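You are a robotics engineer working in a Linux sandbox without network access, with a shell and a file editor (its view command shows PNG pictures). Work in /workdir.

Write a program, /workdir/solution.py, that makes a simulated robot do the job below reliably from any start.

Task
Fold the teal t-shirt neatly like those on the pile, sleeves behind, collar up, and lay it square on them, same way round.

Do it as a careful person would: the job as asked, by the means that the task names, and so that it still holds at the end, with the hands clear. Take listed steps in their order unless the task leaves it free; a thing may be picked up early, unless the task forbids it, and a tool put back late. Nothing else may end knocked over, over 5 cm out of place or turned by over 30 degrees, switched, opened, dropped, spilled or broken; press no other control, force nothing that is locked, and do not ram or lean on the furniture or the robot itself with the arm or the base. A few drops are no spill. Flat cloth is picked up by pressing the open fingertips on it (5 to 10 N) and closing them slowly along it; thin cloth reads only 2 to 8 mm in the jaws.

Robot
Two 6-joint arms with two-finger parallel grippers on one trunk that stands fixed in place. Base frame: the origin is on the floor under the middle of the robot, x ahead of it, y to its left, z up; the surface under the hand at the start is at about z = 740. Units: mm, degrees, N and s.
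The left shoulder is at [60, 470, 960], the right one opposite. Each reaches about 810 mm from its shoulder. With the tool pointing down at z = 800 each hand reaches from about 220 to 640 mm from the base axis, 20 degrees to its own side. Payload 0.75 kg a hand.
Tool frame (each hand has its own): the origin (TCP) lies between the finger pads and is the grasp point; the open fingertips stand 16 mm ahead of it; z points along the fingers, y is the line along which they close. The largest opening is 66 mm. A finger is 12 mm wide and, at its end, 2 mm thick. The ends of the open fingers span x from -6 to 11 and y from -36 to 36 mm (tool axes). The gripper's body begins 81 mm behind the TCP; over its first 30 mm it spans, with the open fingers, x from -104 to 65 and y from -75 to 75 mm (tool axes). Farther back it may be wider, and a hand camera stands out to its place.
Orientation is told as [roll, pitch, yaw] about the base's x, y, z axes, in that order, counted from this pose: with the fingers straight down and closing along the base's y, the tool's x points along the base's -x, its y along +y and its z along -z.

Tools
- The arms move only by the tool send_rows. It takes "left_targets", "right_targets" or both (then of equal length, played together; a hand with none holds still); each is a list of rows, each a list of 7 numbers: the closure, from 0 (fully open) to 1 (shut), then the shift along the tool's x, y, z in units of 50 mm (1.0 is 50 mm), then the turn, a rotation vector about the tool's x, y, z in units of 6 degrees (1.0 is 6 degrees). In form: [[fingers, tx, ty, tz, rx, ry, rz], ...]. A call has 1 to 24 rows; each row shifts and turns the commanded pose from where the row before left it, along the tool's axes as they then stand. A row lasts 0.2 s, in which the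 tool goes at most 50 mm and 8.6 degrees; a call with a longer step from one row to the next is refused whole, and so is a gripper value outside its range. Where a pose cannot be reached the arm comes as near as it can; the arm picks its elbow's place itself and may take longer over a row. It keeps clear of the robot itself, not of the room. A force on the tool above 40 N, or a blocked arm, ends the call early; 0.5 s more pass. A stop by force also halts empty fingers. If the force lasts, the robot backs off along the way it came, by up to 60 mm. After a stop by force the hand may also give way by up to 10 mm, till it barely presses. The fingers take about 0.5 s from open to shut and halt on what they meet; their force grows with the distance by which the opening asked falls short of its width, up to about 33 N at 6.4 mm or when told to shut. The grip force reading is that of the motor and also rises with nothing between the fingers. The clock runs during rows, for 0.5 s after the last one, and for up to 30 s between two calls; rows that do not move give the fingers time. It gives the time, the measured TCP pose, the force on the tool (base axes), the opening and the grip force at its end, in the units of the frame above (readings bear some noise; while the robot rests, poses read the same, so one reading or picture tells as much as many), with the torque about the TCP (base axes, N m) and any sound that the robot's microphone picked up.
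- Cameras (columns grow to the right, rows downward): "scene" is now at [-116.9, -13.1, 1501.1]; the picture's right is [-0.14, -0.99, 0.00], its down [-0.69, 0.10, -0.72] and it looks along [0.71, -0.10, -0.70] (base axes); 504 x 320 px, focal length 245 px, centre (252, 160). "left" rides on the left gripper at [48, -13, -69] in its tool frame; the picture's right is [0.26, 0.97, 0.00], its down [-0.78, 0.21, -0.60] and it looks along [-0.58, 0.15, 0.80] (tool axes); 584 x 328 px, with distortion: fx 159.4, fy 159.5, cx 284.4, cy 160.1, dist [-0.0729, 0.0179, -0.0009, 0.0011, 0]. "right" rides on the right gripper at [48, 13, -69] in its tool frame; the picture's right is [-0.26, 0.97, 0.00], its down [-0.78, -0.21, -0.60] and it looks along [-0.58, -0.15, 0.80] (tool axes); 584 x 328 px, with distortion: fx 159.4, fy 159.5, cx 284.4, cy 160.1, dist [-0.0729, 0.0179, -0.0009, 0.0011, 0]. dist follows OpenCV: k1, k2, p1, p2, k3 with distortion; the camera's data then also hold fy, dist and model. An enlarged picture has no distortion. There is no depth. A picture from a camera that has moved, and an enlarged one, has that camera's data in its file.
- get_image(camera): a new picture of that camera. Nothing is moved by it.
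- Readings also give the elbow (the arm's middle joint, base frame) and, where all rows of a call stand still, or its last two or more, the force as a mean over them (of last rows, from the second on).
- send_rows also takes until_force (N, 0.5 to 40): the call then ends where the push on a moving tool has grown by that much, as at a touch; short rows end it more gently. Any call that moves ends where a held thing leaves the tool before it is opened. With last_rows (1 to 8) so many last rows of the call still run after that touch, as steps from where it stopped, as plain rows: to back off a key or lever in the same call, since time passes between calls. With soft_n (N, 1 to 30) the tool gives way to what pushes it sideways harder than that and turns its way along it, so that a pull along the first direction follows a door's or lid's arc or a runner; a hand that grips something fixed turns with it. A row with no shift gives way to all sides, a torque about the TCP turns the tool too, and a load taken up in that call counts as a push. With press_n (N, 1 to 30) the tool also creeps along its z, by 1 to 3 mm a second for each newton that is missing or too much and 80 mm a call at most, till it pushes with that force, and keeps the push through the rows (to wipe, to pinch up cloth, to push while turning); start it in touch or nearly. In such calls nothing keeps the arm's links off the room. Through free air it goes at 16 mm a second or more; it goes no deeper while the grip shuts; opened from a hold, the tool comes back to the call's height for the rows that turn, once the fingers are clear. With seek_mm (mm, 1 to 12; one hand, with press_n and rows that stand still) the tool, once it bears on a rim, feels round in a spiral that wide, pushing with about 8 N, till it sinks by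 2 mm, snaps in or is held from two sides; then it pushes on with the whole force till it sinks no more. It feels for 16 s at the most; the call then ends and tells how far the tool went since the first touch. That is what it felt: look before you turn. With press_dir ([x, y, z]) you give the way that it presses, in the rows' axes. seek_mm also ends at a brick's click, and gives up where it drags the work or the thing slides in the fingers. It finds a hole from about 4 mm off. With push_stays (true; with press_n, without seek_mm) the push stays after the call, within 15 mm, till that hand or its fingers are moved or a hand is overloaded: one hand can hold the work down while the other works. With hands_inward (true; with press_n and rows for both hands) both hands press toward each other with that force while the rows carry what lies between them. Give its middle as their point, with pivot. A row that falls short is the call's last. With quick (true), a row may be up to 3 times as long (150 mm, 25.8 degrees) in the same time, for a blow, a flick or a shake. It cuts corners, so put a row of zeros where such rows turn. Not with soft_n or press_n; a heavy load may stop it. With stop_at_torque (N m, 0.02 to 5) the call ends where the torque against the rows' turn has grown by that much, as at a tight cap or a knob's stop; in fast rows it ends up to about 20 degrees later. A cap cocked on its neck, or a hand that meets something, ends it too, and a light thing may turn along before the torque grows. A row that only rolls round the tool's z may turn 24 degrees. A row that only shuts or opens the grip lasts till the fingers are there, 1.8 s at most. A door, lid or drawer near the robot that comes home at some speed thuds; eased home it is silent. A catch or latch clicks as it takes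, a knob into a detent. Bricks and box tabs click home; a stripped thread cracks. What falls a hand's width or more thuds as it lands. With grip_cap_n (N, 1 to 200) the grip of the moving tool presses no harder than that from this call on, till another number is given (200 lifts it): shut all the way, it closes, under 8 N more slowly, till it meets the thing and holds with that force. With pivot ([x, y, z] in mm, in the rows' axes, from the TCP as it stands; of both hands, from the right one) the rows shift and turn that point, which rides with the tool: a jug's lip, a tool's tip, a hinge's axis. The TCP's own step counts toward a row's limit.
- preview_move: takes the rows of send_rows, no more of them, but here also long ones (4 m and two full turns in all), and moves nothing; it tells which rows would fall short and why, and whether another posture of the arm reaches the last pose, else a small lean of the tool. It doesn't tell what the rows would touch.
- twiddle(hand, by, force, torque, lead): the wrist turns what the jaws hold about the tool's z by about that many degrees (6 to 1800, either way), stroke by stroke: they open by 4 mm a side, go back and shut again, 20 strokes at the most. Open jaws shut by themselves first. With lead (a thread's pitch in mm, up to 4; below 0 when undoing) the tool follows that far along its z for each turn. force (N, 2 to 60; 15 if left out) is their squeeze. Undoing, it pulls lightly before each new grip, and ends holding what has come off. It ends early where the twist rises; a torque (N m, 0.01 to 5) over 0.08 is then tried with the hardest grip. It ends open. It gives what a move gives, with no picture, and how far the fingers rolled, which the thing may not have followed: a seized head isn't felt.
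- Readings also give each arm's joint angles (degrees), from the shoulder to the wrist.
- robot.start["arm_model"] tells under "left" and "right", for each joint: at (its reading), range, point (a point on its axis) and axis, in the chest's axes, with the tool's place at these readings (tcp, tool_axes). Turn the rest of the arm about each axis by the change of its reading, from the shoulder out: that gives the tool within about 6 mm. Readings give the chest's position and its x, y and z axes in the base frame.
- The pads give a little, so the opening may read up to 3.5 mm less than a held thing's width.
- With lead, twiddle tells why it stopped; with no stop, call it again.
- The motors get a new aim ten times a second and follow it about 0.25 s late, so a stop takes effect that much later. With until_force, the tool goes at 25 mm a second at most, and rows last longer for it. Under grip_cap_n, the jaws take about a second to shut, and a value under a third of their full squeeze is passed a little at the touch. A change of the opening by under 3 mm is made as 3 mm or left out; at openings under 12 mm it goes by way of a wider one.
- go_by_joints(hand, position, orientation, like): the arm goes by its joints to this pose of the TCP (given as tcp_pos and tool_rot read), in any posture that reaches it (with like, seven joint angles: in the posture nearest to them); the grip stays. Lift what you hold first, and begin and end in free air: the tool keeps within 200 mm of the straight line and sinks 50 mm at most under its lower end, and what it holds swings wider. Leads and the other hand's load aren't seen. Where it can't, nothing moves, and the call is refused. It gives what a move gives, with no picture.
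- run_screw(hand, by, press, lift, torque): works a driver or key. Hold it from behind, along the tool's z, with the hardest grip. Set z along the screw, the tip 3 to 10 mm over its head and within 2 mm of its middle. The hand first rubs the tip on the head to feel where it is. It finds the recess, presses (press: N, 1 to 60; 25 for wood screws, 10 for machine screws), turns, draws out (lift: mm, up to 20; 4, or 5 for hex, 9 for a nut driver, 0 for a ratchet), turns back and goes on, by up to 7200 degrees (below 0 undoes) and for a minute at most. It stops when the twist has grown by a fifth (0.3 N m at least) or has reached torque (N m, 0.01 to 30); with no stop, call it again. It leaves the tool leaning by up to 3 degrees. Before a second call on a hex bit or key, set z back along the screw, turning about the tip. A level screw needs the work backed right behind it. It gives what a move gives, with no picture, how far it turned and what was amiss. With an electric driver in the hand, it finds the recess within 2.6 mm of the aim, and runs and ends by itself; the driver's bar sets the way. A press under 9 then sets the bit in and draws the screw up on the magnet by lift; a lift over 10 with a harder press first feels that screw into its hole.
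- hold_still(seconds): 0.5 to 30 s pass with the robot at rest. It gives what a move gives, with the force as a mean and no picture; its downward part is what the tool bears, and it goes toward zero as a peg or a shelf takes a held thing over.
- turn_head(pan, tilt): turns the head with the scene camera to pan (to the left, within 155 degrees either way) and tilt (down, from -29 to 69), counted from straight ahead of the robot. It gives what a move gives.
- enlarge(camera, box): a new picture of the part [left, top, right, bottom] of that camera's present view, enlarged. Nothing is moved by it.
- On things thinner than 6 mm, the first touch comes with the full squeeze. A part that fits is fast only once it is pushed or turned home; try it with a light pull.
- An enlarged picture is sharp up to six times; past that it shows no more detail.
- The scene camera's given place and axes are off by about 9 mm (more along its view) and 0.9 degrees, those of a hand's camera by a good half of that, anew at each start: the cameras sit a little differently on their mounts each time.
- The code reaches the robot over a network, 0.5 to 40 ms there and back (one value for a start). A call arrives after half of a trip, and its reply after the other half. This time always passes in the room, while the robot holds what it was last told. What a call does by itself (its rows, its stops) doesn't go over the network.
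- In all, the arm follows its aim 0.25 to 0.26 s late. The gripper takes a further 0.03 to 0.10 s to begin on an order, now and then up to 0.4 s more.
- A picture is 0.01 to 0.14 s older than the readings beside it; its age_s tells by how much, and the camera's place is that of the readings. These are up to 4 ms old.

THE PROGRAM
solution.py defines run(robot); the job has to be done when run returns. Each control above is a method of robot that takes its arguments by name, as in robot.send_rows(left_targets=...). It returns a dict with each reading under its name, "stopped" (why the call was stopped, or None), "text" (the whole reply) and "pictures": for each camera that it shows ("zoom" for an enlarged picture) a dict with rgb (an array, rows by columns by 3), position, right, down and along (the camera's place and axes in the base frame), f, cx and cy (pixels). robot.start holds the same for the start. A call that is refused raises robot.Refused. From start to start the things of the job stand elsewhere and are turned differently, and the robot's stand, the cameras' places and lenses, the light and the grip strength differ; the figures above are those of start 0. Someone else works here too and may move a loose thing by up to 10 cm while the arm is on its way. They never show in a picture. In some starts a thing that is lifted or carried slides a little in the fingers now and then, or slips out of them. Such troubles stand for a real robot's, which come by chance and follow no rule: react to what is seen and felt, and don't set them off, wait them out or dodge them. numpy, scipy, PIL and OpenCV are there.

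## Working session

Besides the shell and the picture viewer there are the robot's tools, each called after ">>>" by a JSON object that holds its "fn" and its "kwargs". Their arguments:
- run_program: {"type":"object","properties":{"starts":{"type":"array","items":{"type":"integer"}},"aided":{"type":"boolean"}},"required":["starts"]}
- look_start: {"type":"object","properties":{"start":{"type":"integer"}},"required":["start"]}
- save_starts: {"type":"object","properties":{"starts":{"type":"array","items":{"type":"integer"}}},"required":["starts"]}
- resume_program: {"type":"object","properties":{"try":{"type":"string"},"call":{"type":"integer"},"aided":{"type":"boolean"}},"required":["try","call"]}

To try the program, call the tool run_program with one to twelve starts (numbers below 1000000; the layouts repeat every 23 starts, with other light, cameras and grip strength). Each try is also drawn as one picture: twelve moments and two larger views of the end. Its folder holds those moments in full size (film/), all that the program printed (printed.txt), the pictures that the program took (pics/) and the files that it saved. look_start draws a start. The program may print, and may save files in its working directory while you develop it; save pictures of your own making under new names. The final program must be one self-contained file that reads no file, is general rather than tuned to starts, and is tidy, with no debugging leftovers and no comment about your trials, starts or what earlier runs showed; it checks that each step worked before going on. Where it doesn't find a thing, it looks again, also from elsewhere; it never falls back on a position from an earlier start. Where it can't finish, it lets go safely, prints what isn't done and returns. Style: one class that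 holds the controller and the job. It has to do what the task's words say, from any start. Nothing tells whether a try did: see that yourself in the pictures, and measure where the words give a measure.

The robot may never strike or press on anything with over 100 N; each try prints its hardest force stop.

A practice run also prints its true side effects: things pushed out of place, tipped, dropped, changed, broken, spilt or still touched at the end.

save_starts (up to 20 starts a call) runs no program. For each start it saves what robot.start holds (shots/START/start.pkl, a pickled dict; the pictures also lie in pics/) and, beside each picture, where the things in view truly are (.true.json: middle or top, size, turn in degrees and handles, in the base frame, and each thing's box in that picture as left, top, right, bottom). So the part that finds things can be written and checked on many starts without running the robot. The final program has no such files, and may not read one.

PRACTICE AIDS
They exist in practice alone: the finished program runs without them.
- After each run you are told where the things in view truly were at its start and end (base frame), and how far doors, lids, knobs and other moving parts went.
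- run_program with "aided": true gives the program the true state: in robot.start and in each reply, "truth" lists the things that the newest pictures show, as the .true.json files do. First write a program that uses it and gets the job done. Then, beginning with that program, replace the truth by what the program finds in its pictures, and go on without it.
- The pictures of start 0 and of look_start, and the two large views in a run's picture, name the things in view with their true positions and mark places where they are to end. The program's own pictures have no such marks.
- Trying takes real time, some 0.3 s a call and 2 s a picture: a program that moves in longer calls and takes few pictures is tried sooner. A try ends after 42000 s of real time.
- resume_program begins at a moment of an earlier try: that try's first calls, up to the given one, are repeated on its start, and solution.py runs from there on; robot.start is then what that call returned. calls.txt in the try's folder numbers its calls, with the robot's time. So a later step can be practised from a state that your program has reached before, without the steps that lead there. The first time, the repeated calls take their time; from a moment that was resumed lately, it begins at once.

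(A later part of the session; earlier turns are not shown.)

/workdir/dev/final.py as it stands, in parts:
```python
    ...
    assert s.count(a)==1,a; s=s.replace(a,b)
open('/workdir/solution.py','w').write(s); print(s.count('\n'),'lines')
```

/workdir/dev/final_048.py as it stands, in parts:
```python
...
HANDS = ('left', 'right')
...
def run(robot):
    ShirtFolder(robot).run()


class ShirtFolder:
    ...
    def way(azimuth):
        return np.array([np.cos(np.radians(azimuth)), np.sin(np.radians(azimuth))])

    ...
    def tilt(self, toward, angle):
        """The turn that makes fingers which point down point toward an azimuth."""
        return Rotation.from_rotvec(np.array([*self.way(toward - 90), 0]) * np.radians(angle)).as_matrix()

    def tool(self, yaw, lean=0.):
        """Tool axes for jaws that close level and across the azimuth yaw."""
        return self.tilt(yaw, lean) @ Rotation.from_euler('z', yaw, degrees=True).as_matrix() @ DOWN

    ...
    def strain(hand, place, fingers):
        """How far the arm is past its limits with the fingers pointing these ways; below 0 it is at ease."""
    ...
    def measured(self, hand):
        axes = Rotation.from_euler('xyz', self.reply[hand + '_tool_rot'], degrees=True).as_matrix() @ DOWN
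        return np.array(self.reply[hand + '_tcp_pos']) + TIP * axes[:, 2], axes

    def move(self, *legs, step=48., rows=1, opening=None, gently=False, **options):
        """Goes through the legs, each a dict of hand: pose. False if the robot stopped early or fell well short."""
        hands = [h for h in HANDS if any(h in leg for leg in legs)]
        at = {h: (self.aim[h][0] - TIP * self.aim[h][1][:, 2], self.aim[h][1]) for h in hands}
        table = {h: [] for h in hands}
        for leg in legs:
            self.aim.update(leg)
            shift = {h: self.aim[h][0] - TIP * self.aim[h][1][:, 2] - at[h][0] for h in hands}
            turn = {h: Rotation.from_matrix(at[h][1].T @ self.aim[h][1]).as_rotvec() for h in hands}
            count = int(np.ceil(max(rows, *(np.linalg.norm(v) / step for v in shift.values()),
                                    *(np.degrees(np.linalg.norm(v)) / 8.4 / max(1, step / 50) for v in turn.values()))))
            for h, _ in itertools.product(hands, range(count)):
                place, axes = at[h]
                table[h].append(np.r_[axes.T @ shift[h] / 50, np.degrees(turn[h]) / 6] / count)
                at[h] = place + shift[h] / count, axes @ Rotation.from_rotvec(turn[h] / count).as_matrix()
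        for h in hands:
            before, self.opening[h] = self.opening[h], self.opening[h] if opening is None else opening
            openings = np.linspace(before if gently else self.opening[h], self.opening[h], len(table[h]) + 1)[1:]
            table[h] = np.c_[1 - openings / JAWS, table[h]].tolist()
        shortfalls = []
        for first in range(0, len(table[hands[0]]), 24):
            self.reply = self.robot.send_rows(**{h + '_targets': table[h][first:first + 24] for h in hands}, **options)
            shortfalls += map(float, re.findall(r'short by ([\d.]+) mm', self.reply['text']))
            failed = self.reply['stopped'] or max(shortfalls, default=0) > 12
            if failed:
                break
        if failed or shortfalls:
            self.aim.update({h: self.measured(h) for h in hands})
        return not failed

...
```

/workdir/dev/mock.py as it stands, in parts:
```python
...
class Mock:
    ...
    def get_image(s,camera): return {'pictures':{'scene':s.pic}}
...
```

View /workdir/runs/048_start2301/film.png

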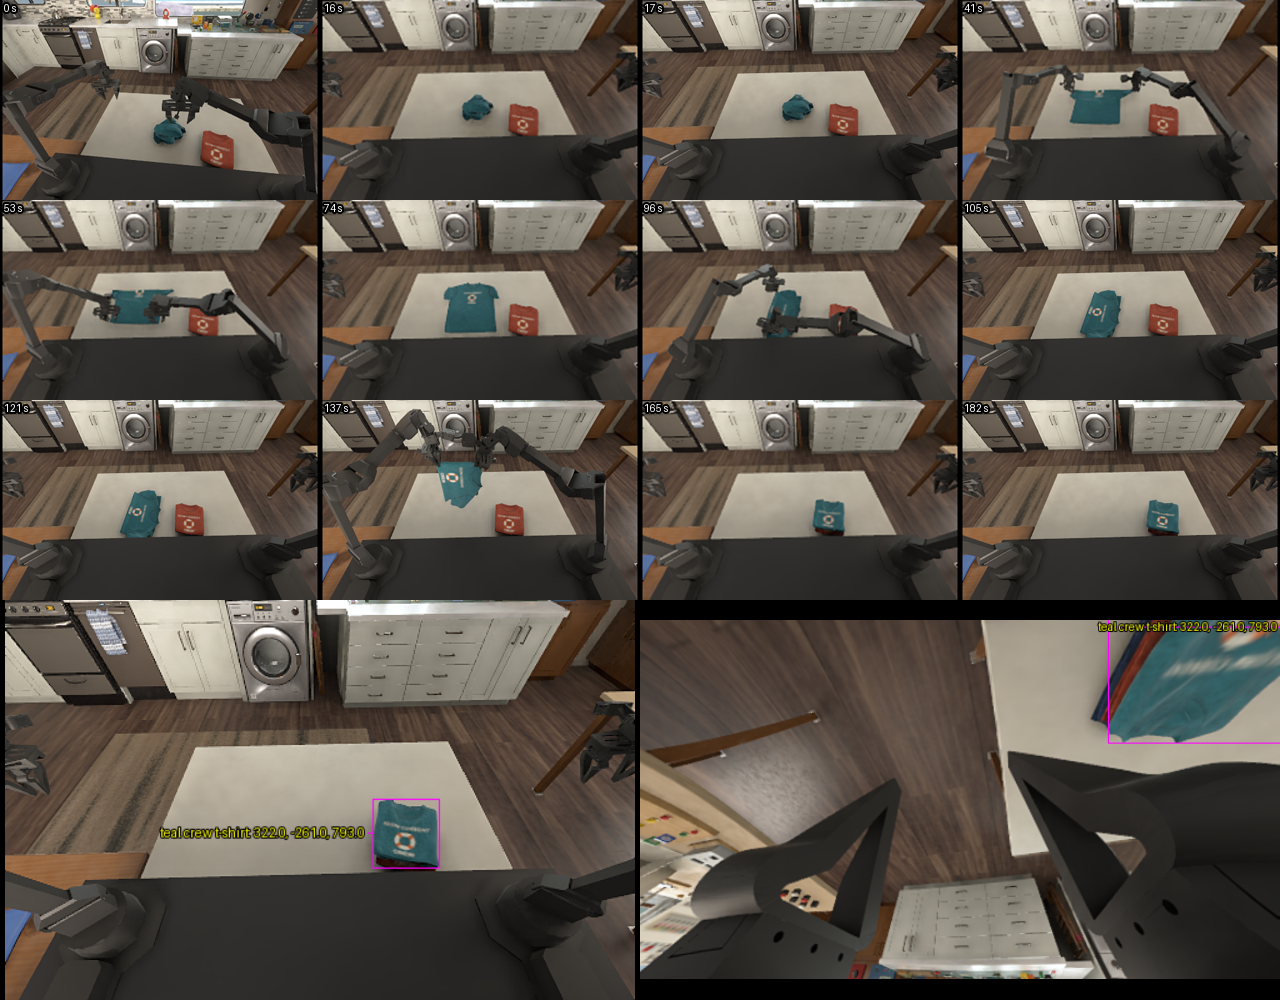

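```bash
cd /workdir && for s in 2303 2306 2314; do sed -n 64,76p runs/048_start$s/calls.txt | awk '{printf "%s; ", $0}'; echo; done; grep -B3 -A4 STOP runs/047_start207/log.txt | cut -c1-260; cat > solution.py <<'E'
def run(robot):
    print(robot.start['stopped'])
    print(robot.start['text'])
    for c in ('scene', 'left', 'right'):
        robot.get_image(camera=c)
E
```

```text
64 87.8 s send_rows; 65 91.3 s send_rows; 66 95.1 s send_rows; 67 96.4 s send_rows; 68 97.3 s send_rows; 69 98.8 s send_rows; 70 101.3 s go_by_joints; 71 104.1 s go_by_joints; 72 104.1 s get_image; 73 104.1 s enlarge; 74 104.4 s get_image; 75 104.5 s enlarge; 76 108.6 s send_rows; 
64 87.2 s send_rows; 65 89.0 s send_rows; 66 92.8 s send_rows; 67 96.3 s send_rows; 68 97.6 s send_rows; 69 98.5 s send_rows; 70 99.8 s send_rows; 71 102.3 s go_by_joints; 72 105.1 s go_by_joints; 73 105.1 s get_image; 74 105.1 s enlarge; 75 105.3 s get_image; 76 105.5 s enlarge; 
64 92.3 s send_rows; 65 94.4 s send_rows; 66 95.8 s send_rows; 67 99.8 s send_rows; 68 103.6 s send_rows; 69 104.9 s send_rows; 70 105.8 s send_rows; 71 107.1 s send_rows; 72 109.7 s go_by_joints; 73 112.5 s go_by_joints; 74 112.5 s get_image; 75 112.5 s enlarge; 76 112.8 s get_image; 
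[25s 113r] pinched | l [369, 218, 745] err [2, 1, 3] F [1, 1, 6] w 3.3 g 31 | r [471, 66, 741] err [4, -8, 3] F [4, 3, 6] w 3.3 g 31
[26s 145r] eased | l [368, 219, 745] err [1, 2, -1] F [2, 0, 5] w 3.0 g 31 | r [470, 66, 741] err [3, -8, -1] F [7, 6, 3] w 3.3 g 32
[30s 236r] carried | l [381, 153, 1175] err [1, 2, -6] F [-3, 2, -3] w 3.0 g 31 | r [383, -32, 1165] err [3, 0, -16] F [0, 0, -2] w 3.3 g 31
[36s 406r] STOP stopped in row 12 (left hand): the force on the tool changed by as much as was asked; the commanded pose now l []
[36s 406r] carried | l [379, 292, 1168] err [0, 0, 0] F [-3, 0, -3] w 3.0 g 31 | r [375, -174, 1181] err [0, 0, 0] F [-2, 0, -3] w 3.3 g 31
[36s 406r] taut 233.1
[38s 443r] carried | l [204, 288, 1061] err [4, -2, -12] F [2, -2, 1] w 3.0 g 31 | r [200, -166, 1058] err [0, 4, -2] F [2, 3, 0] w 3.3 g 31
[41s 527r] carried | l [584, 285, 749] err [-1, 1, -12] F [-5, 2, 2] w 3.0 g 31 | r [581, -163, 754] err [-4, 2, 2] F [-5, -3, 0] w 3.3 g 31
--
[90s 1163r] taut 160.0
[94s 1243r] carried | l [503, -137, 1016] err [-3, -2, -21] F [-3, 3, -1] w 4.1 g 5 | r [202, -85, 1023] err [4, -5, 1] F [1, -3, -1] w 2.6 g 31
[98s 1313r] carried | l [556, 164, 764] err [-4, -2, -9] F [1, -1, 1] w 4.1 g 5 | r [254, 213, 752] err [3, -7, 0] F [0, 1, 0] w 2.6 g 31
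[101s 1363r] STOP  ['left hand out of reach, approached as far as the arm can: row 4 (row 4: joint 6 at its end (1 is at the shoulder); short by 6.0 mm and 2.0 degrees)']
[107s 1368r] look 4 area 74967 print 5177 None
[107s 1368r] fit [412.0, 126.8, -98.3, -81.0] mean 1.0 [0, 0, -3, -6, 0, 0, 0, -1, 0, 0, 0] [1, 0, 0, -1, 1, 0, -1, -1, 0, 0, 2] [0, -8]
[107s 1368r] fit [349.8, 126.4, 167.1, -214.7] mean 33.70000076293945 [42, 21, 12, 16, -3, -18, -10, 3, 3, 9, 27] [31, 7, 7, -19, -43, -46, -26, -5, 4, 11, 37] [89, 70, 58, 52, 49, 39, 38, 85, 65, 51, 52, 53, 55, 58]
[107s 1370r] pile [339.0, -357.7] 1.2 [220.4, 178.1] None None
```

>>> {"fn": "resume_program", "kwargs": {"try": "048_start2301", "call": 70}}

```text
start 2301: the program ran to its end; ended at 100 s after 3 calls; force stops 0; side effects: none; picture: runs/049_start2301/film.png
truly, at the start (base frame, mm): teal crew t-shirt middle [426.0, 18.0, 768.0], its own corners (two of the hem, then the upper outer ends) [[361.0, 27.0, 742.0], [400.0, -55.0, 742.0], [434.0, -78.0, 741.0], [371.0, 94.0, 741.0]], the middle of its top edge [527.0, 10.0, 742.0], 20% lying open; folded red crew t-shirt middle [323.0, -269.0, 771.0], turned -105.0 degrees; folded blue crew t-shirt middle [330.0, -280.0, 750.0], turned -108.0 degrees
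truly, at the end (base frame, mm): teal crew t-shirt middle [391.0, 117.0, 747.0], its own corners (two of the hem, then the upper outer ends) [[530.0, -15.0, 742.0], [223.0, 54.0, 754.0], [203.0, 152.0, 741.0], [566.0, 70.0, 741.0]], the middle of its top edge [367.0, 8.0, 746.0], 51% lying open; folded red crew t-shirt middle [323.0, -269.0, 771.0], turned -105.0 degrees; folded blue crew t-shirt middle [330.0, -280.0, 750.0], turned -108.0 degrees
None
time_s: 99.5
left_tcp_pos: [533.3, 206.8, 888.9]
left_tool_rot: [0.4, 2.3, 156.2]
left_contact_force: [4.9, -2.3, 0.0]
left_ft_torque: [0.02, -0.04, 0.03]
left_grip_width: 28.1
left_gripper_force: 0.1
left_joint angles: [29.0, 40.5, 0.0, 61.3, 0.2, 75.9, -174.9]
left_elbow: [270.0, 354.1, 1150.0]
left hand out of reach, approached as far as the arm can: row 4 (row 4: joint 6 at its end (1 is at the shoulder); short by 6.0 mm and 2.0 degrees)
right_tcp_pos: [248.2, 102.5, 898.1]
right_tool_rot: [33.3, -4.1, -10.4]
right_contact_force: [2.2, 3.3, 0.6]
right_ft_torque: [-0.03, 0.01, -0.01]
right_grip_width: 27.9
right_gripper_force: 0.0
right_joint angles: [71.4, 33.4, 0.0, 78.8, 2.1, 34.4, 79.1]
right_elbow: [128.1, -266.0, 1178.1]
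left joints allow a turn about the tool's z of: [0.0, -350.0]
right joints allow a turn about the tool's z of: [90.0, -250.0]
chest position: [-0.1, 0.1, 959.9]
chest axes: [[1.0, 0.0, 0.0], [0.0, 1.0, 0.0], [0.0, 0.0, 1.0]]
head pan, tilt: [-0.1, 50.1]
```

```bash
cd /workdir && cp solution.py /tmp/probe.py && cp dev/final_048.py solution.py && python3 - <<'E'
for s in (2301,2303,2321,2322,2315):
    L=[l.split() for l in open(f'/workdir/runs/048_start{s}/calls.txt')]; t=0; out=''
    for n,tt,_,name in L:
        d=float(tt)-t; t=float(tt)
        out+={'send_rows':f' {d:.1f}','go_by_joints':f' J{d:.1f}','get_image':f'\n  [{n}]'}.get(name,'')
    print(s,out)
E
```

```text
2301  3.4 J0.8 J0.7
  [5] 2.6 1.1 1.3 3.6 J0.7 J0.7
  [18]
  [20]
  [22] 4.2 1.1 1.1 1.2 1.2 3.1 6.8 1.5 3.2 1.3 0.9 3.5 J0.7 J0.8
  [38]
  [40] 4.1 1.1 1.1 1.1 1.2 1.1 2.8 0.8 2.5 4.9 1.3 0.9 3.5 J0.7 J0.8
  [57] 3.8 1.1 1.1 1.6 1.1 2.1 1.9 3.8 3.7 1.3 0.9 1.3 J2.5 J2.8
  [73]
  [75] 3.3 1.1 1.1 1.3 2.2 1.1 0.7 0.7 3.1 J0.7
  [87]
  [89]
  [91] 4.1 1.1 1.1 1.1 3.1 1.2 1.2 2.5 0.9
  [102] 5.6 1.1 2.6 1.3 2.5 2.5
  [110] 6.0 0.9 4.9 J0.7 J0.8
  [117] 3.7 1.1 1.2 1.7 1.4 0.9 0.7 0.7 3.3 J0.7
  [129]
2303  3.3 J0.7 J0.8
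  [5] 2.5 1.1 1.3 3.6 J0.7 J0.7
  [18]
  [20]
  [22] 4.2 1.1 1.1 1.2 1.1 3.1 7.1 1.5 3.2 1.3 0.9 3.5 J0.7 J0.8
  [38]
  [40] 4.2 1.0 1.2 1.2 1.1 2.9 0.8 2.7 4.9 1.3 0.9 3.5 J0.7 J0.8
  [56] 3.9 1.1 1.1 1.2 1.1 2.4 2.0 3.5 3.8 1.3 0.9 1.5 J2.5 J2.8
  [72]
  [74] 4.1 1.1 1.2 1.1 1.7 1.7 1.8 1.1 0.7 0.7 3.3 J0.7
  [88]
  [90]
  [92] 4.0 1.1 1.1 3.9 1.2 1.1 2.8 0.9
  [102] 5.6 1.7 2.6 1.3 2.3 2.7
  [110] 6.0 0.9 1.5 J2.6 J2.5
  [117] 3.9 1.2 1.1 1.5 1.9 1.5 1.1 0.7 0.7 3.9 J0.7
  [130]
2321  3.1 J0.8 J0.8
  [5] 2.5 1.1 1.4 3.6 J0.7 J0.8
  [18]
  [20]
  [22] 4.2 1.1 1.2 1.4 1.1 3.4 6.5 1.7 3.1 2.6 1.0 3.6 J0.8 J0.7
  [38]
  [40] 4.0 1.2 1.1 1.1 1.3 1.1 2.9 0.9 2.7 5.0 1.7 1.0 3.5 J0.7 J0.8
  [57] 3.8 1.2 1.1 1.2 1.2 2.1 1.8 3.6 3.9 1.3 0.9 1.4 J2.5 J2.8
  [73]
  [75] 3.8 1.2 1.1 1.1 1.8 1.7 1.7 0.8 0.7 3.3 J0.8
  [88]
  [90]
  [92] 4.1 1.1 1.2 2.9 1.2 1.2 2.6 1.1
  [102] 5.5 2.4 2.2 1.3 2.1 2.6
  [110] 1.9 0.9 4.9 J0.8 J0.7
  [117] 4.0 1.1 1.1 1.8 1.7 1.7 0.8 0.7 3.9 J0.8
  [129]
2322  3.3 J0.7 J0.8
  [5] 2.5 1.2 1.3 3.6 J0.7 J0.7
  [18]
  [20]
  [22] 4.0 1.1 1.1 1.2 1.1 2.7 6.7 1.7 3.3 1.7 0.9 3.5 J0.7 J0.7
  [38]
  [40] 3.9 1.1 1.1 1.1 1.2 1.2 2.9 1.4 2.9 4.9 1.5 0.9 3.5 J0.7 J0.8
  [57] 4.0 1.1 1.1 1.2 1.1 2.1 1.7 3.6 3.5 1.3 0.9 1.4 J2.5 J3.0
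  [73]
  [75] 3.6 1.1 1.1 1.5 1.3 1.5 1.3 0.7 0.7 3.3 J0.7
  [88]
  [90]
  [92] 4.1 1.1 1.1 4.7 1.2 1.1 2.5 0.9
  [102] 5.5 1.9 2.1 1.4 2.5 2.5
  [110] 1.8 1.0 1.3 J2.6 J2.4
  [117] 3.9 1.1 1.1 1.5 1.5 1.3 1.5 0.7 0.7 3.7 J0.8
  [130]
2315  3.2 J0.8 J0.8
  [5] 2.5 1.2 1.3 3.6 J0.8 J0.7
  [18]
  [20]
  [22] 4.2 1.1 1.2 1.2 1.1 3.4 6.8 1.6 3.4 1.8 0.9 3.8 J0.7 J0.8
  [38]
  [40] 4.2 1.1 1.1 1.3 1.1 2.8 0.8 2.5 5.0 1.3 0.9 3.4 J0.7 J0.8
  [56] 3.8 1.2 1.1 1.2 1.2 2.1 2.0 3.7 3.5 1.4 0.9 1.4 J2.5 J3.0
  [72]
  [74] 4.3 1.1 1.2 1.7 1.7 1.8 1.7 0.8 0.7 3.5 J0.8
  [87]
  [89]
  [91] 4.2 1.1 1.1 2.8 1.2 1.2 2.5 0.8
  [101] 5.6 2.0 2.4 1.3 2.3 2.3
  [109] 1.9 0.9 5.0 J0.8 J0.7
  [116] 4.1 1.2 1.1 1.3 2.0 1.8 1.7 1.3 0.7 0.8 4.1 J0.8
  [130]
```

```bash
cd /workdir && python3 - <<'E'
s=open('dev/final_048.py').read()
a="            failed = self.reply['stopped'] or"
assert s.count(a)==1
s=s.replace(a,"""            print(self.reply['time_s'], [np.round(self.reply[h + k]).astype(int).tolist() for h in HANDS for k in ('_tcp_pos', '_contact_force')])
            if self.reply['stopped'] and 'as was asked' not in self.reply['stopped']:
                print(self.reply['text'])
                for c in ('scene', 'left', 'right'): self.robot.get_image(camera=c)
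"""+a)
open('solution.py','w').write(s)
E
```

```text
(no output)
```

>>> {"fn": "run_program", "kwargs": {"starts": [2301]}}

```text
start 2301: the program ran to its end; ended at 189 s after 137 calls; force stops 0; side effects: none; picture: runs/050_start2301/film.png
truly, at the start (base frame, mm): teal crew t-shirt middle [426.0, 18.0, 768.0], its own corners (two of the hem, then the upper outer ends) [[361.0, 27.0, 742.0], [400.0, -55.0, 742.0], [434.0, -78.0, 741.0], [371.0, 94.0, 741.0]], the middle of its top edge [527.0, 10.0, 742.0], 20% lying open; folded red crew t-shirt middle [323.0, -269.0, 771.0], turned -105.0 degrees; folded blue crew t-shirt middle [330.0, -280.0, 750.0], turned -108.0 degrees
truly, at the end (base frame, mm): teal crew t-shirt middle [316.0, -269.0, 793.0], its own corners (two of the hem, then the upper outer ends) [[416.0, -290.0, 783.0], [397.0, -303.0, 783.0], [330.0, -231.0, 782.0], [328.0, -320.0, 794.0]], the middle of its top edge [421.0, -305.0, 786.0], 28% lying open
2, 2], [297, -350, 763], [-2, -2, 2]]
113.9 [[300, 639, 1043], [1, 2, 1], [313, -310, 762], [-2, -2, 2]]
115.0 [[300, 639, 1043], [2, 1, -1], [318, -290, 762], [-2, -2, 2]]
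115.7 [[300, 639, 1043], [1, 1, 1], [318, -290, 762], [-3, -2, 2]]
116.4 [[300, 639, 1043], [2, 0, 0], [312, -316, 773], [2, 1, -2]]
119.5 [[300, 639, 1044], [1, 0, 1], [298, -636, 1047], [-1, 2, -1]]
125.1 [[496, 194, 792], [1, 0, 1], [464, 20, 781], [-4, -4, 1]]
126.2 [[494, 188, 763], [1, 0, 0], [472, 31, 765], [-5, -6, 7]]
127.3 [[494, 185, 757], [-5, 4, 11], [473, 32, 765], [-1, -2, 8]]
128.4 [[494, 185, 757], [-4, 4, 11], [474, 32, 765], [-3, -4, 11]]
130.7 [[494, 183, 757], [-2, 2, 9], [472, 36, 765], [0, 1, 10]]
131.9 [[494, 182, 757], [-2, 2, 11], [472, 36, 765], [5, 6, 9]]
133.0 [[494, 183, 757], [0, 0, 8], [470, 34, 765], [5, 5, 7]]
135.6 [[419, 176, 1121], [-3, 3, -4], [423, 20, 1100], [4, 5, 1]]
136.5 [[417, 184, 1113], [-4, 2, -4], [416, 12, 1114], [4, 7, 2]]
142.2 [[321, 130, 1096], [2, -1, 1], [444, 20, 1096], [3, 6, 1]]
143.5 [[284, 82, 1091], [2, 0, 1], [442, 36, 1097], [-5, -3, -3]]
146.0 [[265, -40, 928], [0, 3, 0], [431, -85, 945], [-3, -2, 0]]
147.3 [[252, -139, 939], [-1, 4, 0], [419, -173, 943], [0, 2, 1]]
149.6 [[233, -272, 930], [1, -1, 1], [399, -303, 938], [0, 1, 2]]
152.1 [[255, -90, 812], [2, -3, -1], [422, -128, 813], [-5, -4, 1]]
156.0 [[284, 78, 1094], [2, -4, 1], [445, 30, 1089], [0, 1, 1]]
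158.1 [[265, -39, 934], [0, 4, 0], [429, -89, 939], [-4, -2, -1]]
159.6 [[251, -137, 936], [-1, 4, 0], [416, -179, 942], [-6, -4, -2]]
161.9 [[233, -270, 930], [1, -1, 2], [399, -309, 942], [1, 1, 0]]
164.7 [[256, -90, 812], [2, -5, -1], [424, -134, 809], [3, 1, 4]]
166.1 [[255, -86, 808], [1, -3, -1], [424, -134, 809], [-2, -3, 1]]
167.0 [[243, -62, 878], [1, -3, 0], [434, -124, 870], [0, 0, -2]]
171.7 [[296, 636, 1043], [-2, -1, -2], [291, -639, 1043], [-2, 1, -1]]
176.9 [[298, 638, 1044], [-2, 0, -1], [358, -55, 788], [-3, -6, 0]]
178.0 [[298, 638, 1044], [-1, -1, -1], [362, -51, 759], [-4, -7, 1]]
179.1 [[298, 638, 1044], [-2, -1, 0], [364, -49, 757], [3, 6, 10]]
180.8 [[298, 638, 1044], [-1, 0, -1], [355, -110, 756], [3, 5, 4]]
182.2 [[298, 638, 1044], [-2, -1, 0], [354, -149, 756], [2, 4, 2]]
183.1 [[298, 638, 1044], [-1, -1, -1], [354, -169, 756], [3, 4, 4]]
183.8 [[298, 638, 1044], [0, -1, -1], [353, -170, 756], [3, 4, 3]]
184.5 [[298, 638, 1044], [-1, -1, 0], [363, -142, 774], [-2, -2, 1]]
187.8 [[298, 639, 1045], [-1, 0, 0], [298, -636, 1052], [-2, 1, -2]]
```

```bash
cd /workdir; ls runs/049_start2301; cp /tmp/probe.py solution.py
```

```text
calls.txt
film
film.png
pics
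printed.txt
solution.py
```

>>> {"fn": "resume_program", "kwargs": {"try": "048_start2301", "call": 81}}

```text
start 2301: the program ran to its end; ended at 114 s after 3 calls; force stops 1, the hardest at 47 N; side effects: crew pile was pushed out of place; crew pile is still touched; picture: runs/051_start2301/film.png
truly, at the start (base frame, mm): teal crew t-shirt middle [426.0, 18.0, 768.0], its own corners (two of the hem, then the upper outer ends) [[361.0, 27.0, 742.0], [400.0, -55.0, 742.0], [434.0, -78.0, 741.0], [371.0, 94.0, 741.0]], the middle of its top edge [527.0, 10.0, 742.0], 20% lying open; folded red crew t-shirt middle [323.0, -269.0, 771.0], turned -105.0 degrees; folded blue crew t-shirt middle [330.0, -280.0, 750.0], turned -108.0 degrees
truly, at the end (base frame, mm): teal crew t-shirt middle [391.0, 117.0, 747.0], its own corners (two of the hem, then the upper outer ends) [[530.0, -15.0, 742.0], [223.0, 54.0, 754.0], [203.0, 152.0, 741.0], [566.0, 70.0, 741.0]], the middle of its top edge [367.0, 8.0, 746.0], 51% lying open; folded blue crew t-shirt middle [337.0, -225.0, 750.0], turned -103.0 degrees; folded red crew t-shirt middle [328.0, -211.0, 771.0], turned -100.0 degrees
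None
time_s: 114.2
left_tcp_pos: [301.2, 640.3, 1044.2]
left_tool_rot: [-0.5, 1.0, -0.2]
left_contact_force: [0.6, 0.6, 0.5]
left_ft_torque: [0.0, -0.01, 0.02]
left_grip_width: 28.1
left_gripper_force: 0.1
left_joint angles: [-35.1, -11.2, 0.0, 105.4, -0.2, 86.9, -35.3]
left_elbow: [60.0, 470.1, 1266.0]
right_tcp_pos: [311.7, -316.6, 762.8]
right_tool_rot: [0.4, -13.5, 74.8]
right_contact_force: [-1.1, -2.7, 2.0]
right_ft_torque: [-0.02, -0.04, 0.01]
right_grip_width: 65.9
right_gripper_force: 0.0
right_joint angles: [24.1, 16.4, 0.0, 139.5, 34.8, 18.9, -83.3]
right_elbow: [190.1, -412.0, 1231.1]
right joints allow a turn about the tool's z of: [260.0, -90.0]
chest position: [-0.1, 0.1, 959.9]
chest axes: [[1.0, 0.0, 0.0], [0.0, 1.0, 0.0], [0.0, 0.0, 1.0]]
head pan, tilt: [-0.1, 50.1]
stops so far: 1, the hardest at 47 N
```

>>> {"fn": "resume_program", "kwargs": {"try": "048_start2301", "call": 112}}

```text
start 2301: the program ran to its end; ended at 159 s after 3 calls; force stops 0; side effects: crew pile was pushed out of place; crew tee is still touched; picture: runs/052_start2301/film.png
truly, at the start (base frame, mm): teal crew t-shirt middle [426.0, 18.0, 768.0], its own corners (two of the hem, then the upper outer ends) [[361.0, 27.0, 742.0], [400.0, -55.0, 742.0], [434.0, -78.0, 741.0], [371.0, 94.0, 741.0]], the middle of its top edge [527.0, 10.0, 742.0], 20% lying open; folded red crew t-shirt middle [323.0, -269.0, 771.0], turned -105.0 degrees; folded blue crew t-shirt middle [330.0, -280.0, 750.0], turned -108.0 degrees
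truly, at the end (base frame, mm): teal crew t-shirt middle [332.0, -180.0, 793.0], its own corners (two of the hem, then the upper outer ends) [[436.0, -183.0, 784.0], [425.0, -214.0, 783.0], [358.0, -131.0, 783.0], [345.0, -233.0, 792.0]], the middle of its top edge [440.0, -201.0, 786.0], 27% lying open; folded red crew t-shirt middle [336.0, -181.0, 771.0], turned -100.0 degrees; folded blue crew t-shirt middle [345.0, -194.0, 750.0], turned -102.0 degrees
None
time_s: 158.6
left_tcp_pos: [247.7, -84.7, 810.6]
left_tool_rot: [-31.1, -18.6, 2.1]
left_contact_force: [0.6, -1.9, -1.7]
left_ft_torque: [-0.04, -0.04, 0.0]
left_grip_width: 28.3
left_gripper_force: 0.1
left_joint angles: [74.0, 38.8, 0.0, 88.9, -25.6, 19.0, 92.7]
left_elbow: [124.0, 245.1, 1156.0]
right_tcp_pos: [419.5, -121.8, 813.3]
right_tool_rot: [21.9, -9.7, 167.3]
right_contact_force: [-3.5, -5.4, 1.6]
right_ft_torque: [0.02, -0.03, 0.01]
right_grip_width: 28.3
right_gripper_force: 0.0
right_joint angles: [45.5, 59.0, 0.0, 44.0, -3.8, 100.5, -123.6]
right_elbow: [262.1, -265.0, 1063.1]
left joints allow a turn about the tool's z of: [270.0, -80.0]
right joints allow a turn about the tool's z of: [290.0, -50.0]
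chest position: [-0.1, 0.1, 959.9]
chest axes: [[1.0, 0.0, 0.0], [0.0, 1.0, 0.0], [0.0, 0.0, 1.0]]
head pan, tilt: [-0.1, 50.1]
stops so far: 1, the hardest at 47 N
```

>>> {"fn": "resume_program", "kwargs": {"try": "048_start2301", "call": 77}}

```text
start 2301: the program ran to its end; ended at 108 s after 3 calls; force stops 0; side effects: none; picture: runs/053_start2301/film.png
truly, at the start (base frame, mm): teal crew t-shirt middle [426.0, 18.0, 768.0], its own corners (two of the hem, then the upper outer ends) [[361.0, 27.0, 742.0], [400.0, -55.0, 742.0], [434.0, -78.0, 741.0], [371.0, 94.0, 741.0]], the middle of its top edge [527.0, 10.0, 742.0], 20% lying open; folded red crew t-shirt middle [323.0, -269.0, 771.0], turned -105.0 degrees; folded blue crew t-shirt middle [330.0, -280.0, 750.0], turned -108.0 degrees
truly, at the end (base frame, mm): teal crew t-shirt middle [391.0, 117.0, 747.0], its own corners (two of the hem, then the upper outer ends) [[530.0, -15.0, 742.0], [223.0, 54.0, 754.0], [203.0, 152.0, 741.0], [566.0, 70.0, 741.0]], the middle of its top edge [367.0, 8.0, 746.0], 51% lying open; folded blue crew t-shirt middle [330.0, -280.0, 750.0], turned -108.0 degrees; folded red crew t-shirt middle [323.0, -269.0, 771.0], turned -105.0 degrees
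None
time_s: 108.5
left_tcp_pos: [301.4, 640.4, 1044.4]
left_tool_rot: [-0.5, 1.0, -0.2]
left_contact_force: [1.7, 1.6, 0.8]
left_ft_torque: [0.0, -0.07, -0.03]
left_grip_width: 28.1
left_gripper_force: 0.1
left_joint angles: [-35.1, -11.2, 0.0, 105.3, -0.2, 87.0, -35.3]
left_elbow: [60.0, 470.1, 1266.0]
right_tcp_pos: [290.4, -400.6, 794.9]
right_tool_rot: [0.0, -11.8, 76.6]
right_contact_force: [1.6, -1.2, 2.1]
right_ft_torque: [-0.01, 0.0, 0.0]
right_grip_width: 65.9
right_gripper_force: 0.0
right_joint angles: [7.7, 4.2, 0.0, 147.6, 25.6, 26.1, -91.8]
right_elbow: [141.1, -459.0, 1255.1]
right joints allow a turn about the tool's z of: [270.0, -80.0]
chest position: [-0.1, 0.1, 959.9]
chest axes: [[1.0, 0.0, 0.0], [0.0, 1.0, 0.0], [0.0, 0.0, 1.0]]
head pan, tilt: [-0.1, 50.1]
```

```bash
cd /workdir; awk '$1>95 && $1<117' runs/050_start2301/printed.txt; sed -n 70,84p runs/050_start2301/calls.txt | tr '\n' ';'
```

```text
95.9 [[556, 165, 777], [1, -1, 0], [262, 207, 769], [-1, -4, 0]]
97.2 [[555, 166, 775], [1, -1, 1], [258, 211, 770], [0, -3, 0]]
98.1 [[551, 169, 833], [-1, 0, -2], [249, 180, 818], [1, 6, -1]]
99.4 [[531, 208, 888], [5, -3, 0], [250, 104, 898], [2, 4, -1]]
108.4 [[300, 640, 1044], [2, 1, 2], [290, -398, 795], [1, 1, 2]]
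109.5 [[300, 640, 1044], [2, 1, 0], [291, -398, 764], [1, -1, 2]]
110.6 [[300, 639, 1044], [1, 1, 1], [290, -398, 760], [1, 0, 1]]
112.4 [[300, 639, 1043], [2, 2, 2], [297, -350, 763], [-2, -2, 2]]
113.9 [[300, 639, 1043], [1, 2, 1], [313, -310, 762], [-2, -2, 2]]
115.0 [[300, 639, 1043], [2, 1, -1], [318, -290, 762], [-2, -2, 2]]
115.7 [[300, 639, 1043], [1, 1, 1], [318, -290, 762], [-3, -2, 2]]
116.4 [[300, 639, 1043], [2, 0, 0], [312, -316, 773], [2, 1, -2]]
70 99.4 s send_rows;71 101.9 s go_by_joints;72 104.7 s go_by_joints;73 104.7 s get_image;74 104.7 s enlarge;75 105.0 s get_image;76 105.1 s enlarge;77 108.4 s send_rows;78 109.5 s send_rows;79 110.6 s send_rows;80 112.4 s send_rows;81 113.9 s send_rows;82 115.0 s send_rows;83 115.7 s send_rows;84 116.4 s send_rows;
```

>>> {"fn": "resume_program", "kwargs": {"try": "048_start2301", "call": 80}}

```text
start 2301: the program ran to its end; ended at 112 s after 3 calls; force stops 1, the hardest at 47 N; side effects: none; picture: runs/054_start2301/film.png
truly, at the start (base frame, mm): teal crew t-shirt middle [426.0, 18.0, 768.0], its own corners (two of the hem, then the upper outer ends) [[361.0, 27.0, 742.0], [400.0, -55.0, 742.0], [434.0, -78.0, 741.0], [371.0, 94.0, 741.0]], the middle of its top edge [527.0, 10.0, 742.0], 20% lying open; folded red crew t-shirt middle [323.0, -269.0, 771.0], turned -105.0 degrees; folded blue crew t-shirt middle [330.0, -280.0, 750.0], turned -108.0 degrees
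truly, at the end (base frame, mm): teal crew t-shirt middle [391.0, 117.0, 747.0], its own corners (two of the hem, then the upper outer ends) [[530.0, -15.0, 742.0], [223.0, 54.0, 754.0], [203.0, 152.0, 741.0], [566.0, 70.0, 741.0]], the middle of its top edge [367.0, 8.0, 746.0], 51% lying open; folded blue crew t-shirt middle [330.0, -280.0, 750.0], turned -108.0 degrees; folded red crew t-shirt middle [323.0, -269.0, 771.0], turned -105.0 degrees
stopped in row 5 (right hand): the force on the tool passed its limit at 47 N (the readings are from after the stop); the commanded pose is now the measured one
time_s: 112.0
left_tcp_pos: [301.1, 640.4, 1044.2]
left_tool_rot: [-0.5, 1.0, -0.2]
left_contact_force: [0.6, 0.7, 0.6]
left_ft_torque: [0.0, -0.01, 0.02]
left_grip_width: 28.1
left_gripper_force: 0.1
left_joint angles: [-35.1, -11.2, 0.0, 105.4, -0.2, 87.0, -35.3]
left_elbow: [60.0, 470.1, 1266.0]
right_tcp_pos: [295.6, -385.2, 759.6]
right_tool_rot: [0.7, -12.4, 72.4]
right_contact_force: [-0.3, -1.7, 5.2]
right_ft_torque: [-0.11, -0.17, -0.05]
right_grip_width: 65.7
right_gripper_force: 0.0
right_joint angles: [10.9, 13.7, 0.0, 146.7, 38.7, 18.1, -98.5]
right_elbow: [187.1, -446.0, 1237.1]
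right joints allow a turn about the tool's z of: [270.0, -70.0]
chest position: [-0.2, 0.2, 959.9]
chest axes: [[1.0, 0.0001, 0.0001], [-0.0001, 1.0, 0.0], [-0.0001, 0.0, 1.0]]
head pan, tilt: [-0.1, 50.1]
stops so far: 1, the hardest at 47 N
stopped in row 5 (right hand): the force on the tool passed its limit at 47 N (the readings are from after the stop); the commanded pose is now the measured one
```

```bash
cd /workdir && cp dev/final_048.py solution.py; ls runs/054_start2301/pics; python3 - <<'E'
import cv2,glob,numpy as np
s=cv2.imread(sorted(glob.glob('/workdir/runs/054_start2301/pics/*scene.png'))[-1]); r=cv2.imread(sorted(glob.glob('/workdir/runs/054_start2301/pics/*right.png'))[-1])
f=cv2.imread(sorted(glob.glob('/workdir/runs/054_start2301/film/*.png'))[-1])
a=cv2.resize(f[100:400,340:640],(800,800),interpolation=cv2.INTER_CUBIC); b=cv2.resize(r,(1068,600)); b=np.vstack([b,np.zeros((200,1068,3),np.uint8)])
cv2.imwrite('/workdir/pics/a.png',cv2.convertScaleAbs(np.hstack([a,b]),alpha=1.25))
E
```

```text
104_scene.json
104_scene.png
105_left.json
105_left.png
106_right.json
106_right.png
```

View /workdir/pics/a.png

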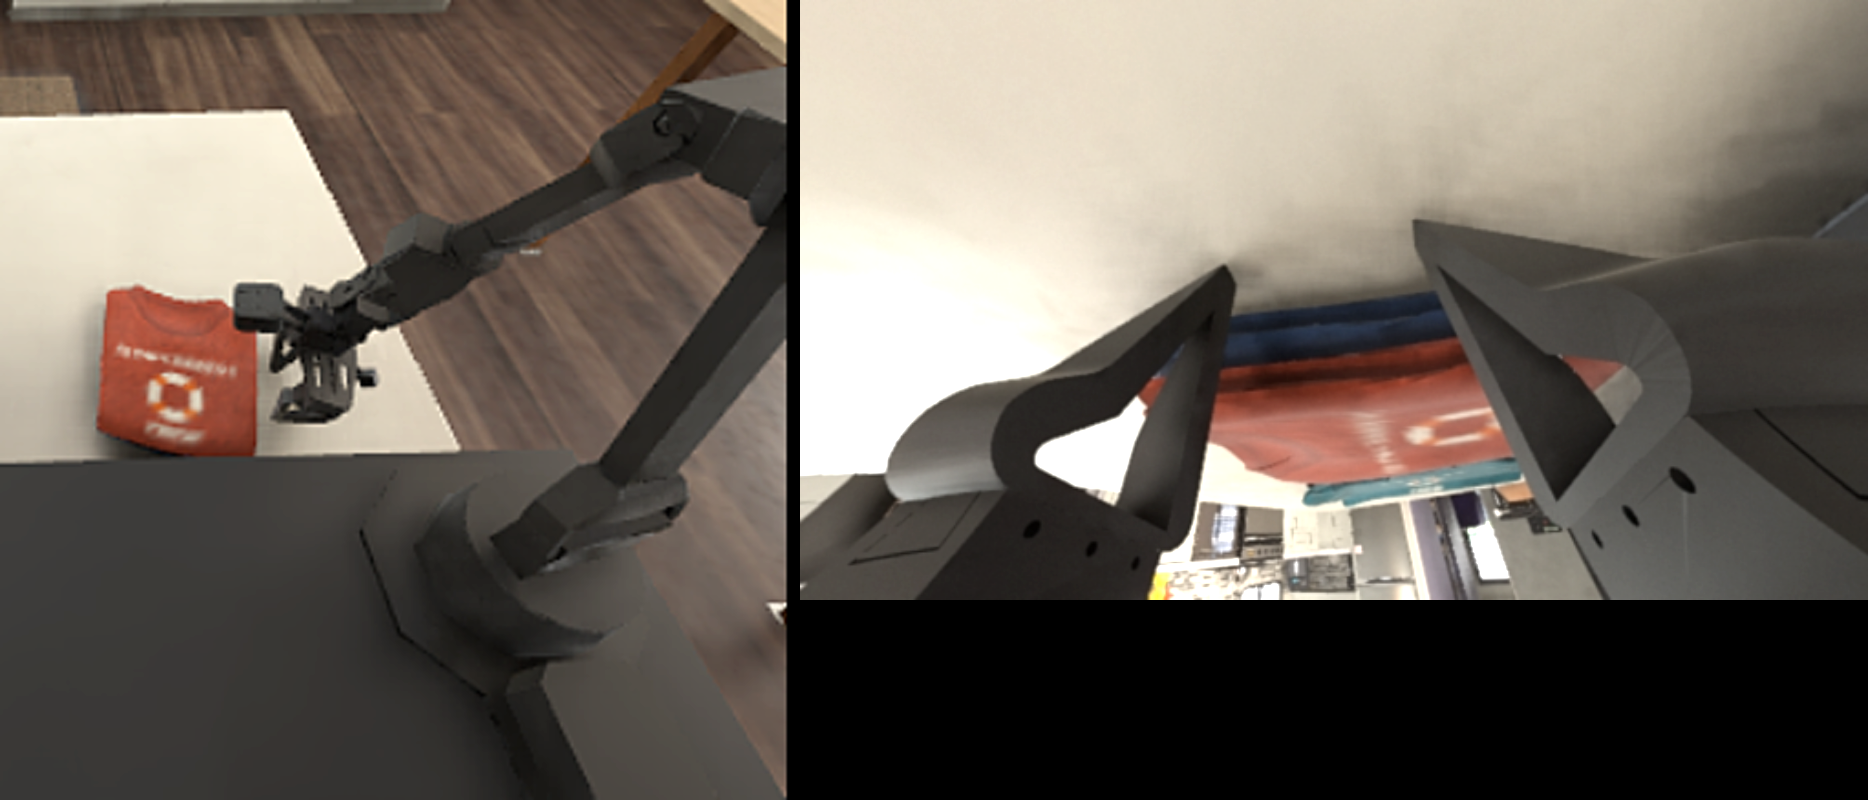

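```bash
cd /workdir && cat > dev/probe_push.py <<'E'
import sys
s=open('/workdir/dev/final_048.py').read()
s=s.replace("    ShirtFolder(robot).run()\n",f'''    self = ShirtFolder(robot); hand = 'right'; heading = 76.
    def say(t):
        r = self.reply; print(t, r['time_s'], r['right_tcp_pos'], r['right_tool_rot'], r['right_contact_force'], r['right_ft_torque'], [l for l in r['text'].split('\\n') if 'right_joint' in l][0][19:], (r['stopped'] or '')[:90])
    def level_jaws(place, heading):
        leans = np.arange(20, -40, -1)
        axes = self.tilt(heading, leans[:, None]) @ self.tool(heading)
        k = np.argmin(100 * (self.strain(hand, place, axes[..., 2]) + 2).clip(0) - leans); print('lean', leans[k])
        return place, axes[k]
    say('start')
    self.aim[hand] = level_jaws(self.measured(hand)[0], heading)
    for d, step in {sys.argv[1]}:
        self.move({{hand: level_jaws(self.aim[hand][0] + [*(d * self.way(heading)), 0], heading)}}, step=step, press_n=1, press_dir=(-self.aim[hand][1][2]).tolist())
        say((d, step))
''')
open('/workdir/solution.py','w').write(s)
E
python3 dev/probe_push.py "[(43,10.5)]"
```

```text
(no output)
```

>>> {"fn": "resume_program", "kwargs": {"try": "048_start2301", "call": 79}}

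```text
start 2301: the program ran to its end; ended at 112 s after 1 calls; force stops 0; side effects: crew pile is still touched; picture: runs/055_start2301/film.png
truly, at the start (base frame, mm): teal crew t-shirt middle [426.0, 18.0, 768.0], its own corners (two of the hem, then the upper outer ends) [[361.0, 27.0, 742.0], [400.0, -55.0, 742.0], [434.0, -78.0, 741.0], [371.0, 94.0, 741.0]], the middle of its top edge [527.0, 10.0, 742.0], 20% lying open; folded red crew t-shirt middle [323.0, -269.0, 771.0], turned -105.0 degrees; folded blue crew t-shirt middle [330.0, -280.0, 750.0], turned -108.0 degrees
truly, at the end (base frame, mm): teal crew t-shirt middle [391.0, 117.0, 747.0], its own corners (two of the hem, then the upper outer ends) [[530.0, -15.0, 742.0], [223.0, 54.0, 754.0], [203.0, 152.0, 741.0], [566.0, 70.0, 741.0]], the middle of its top edge [367.0, 8.0, 746.0], 51% lying open; folded blue crew t-shirt middle [330.0, -265.0, 750.0], turned -106.0 degrees; folded red crew t-shirt middle [323.0, -254.0, 771.0], turned -104.0 degrees
start 110.7 [290.7, -398.6, 760.6] [0.2, -11.8, 76.5] [1.3, -1.2, 2.6] [0.0, 0.04, 0.0]  [8.1, 12.9, 0.0, 147.8, 36.6, 18.6, -103.3] 
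lean 13
lean 13
(43, 10.5) 112.2 [296.1, -359.5, 763.0] [0.6, -11.4, 76.4] [-2.3, -2.1, 1.0] [0.0, -0.08, -0.01]  [17.4, 13.7, 0.0, 144.6, 32.1, 19.1, -89.3]
```

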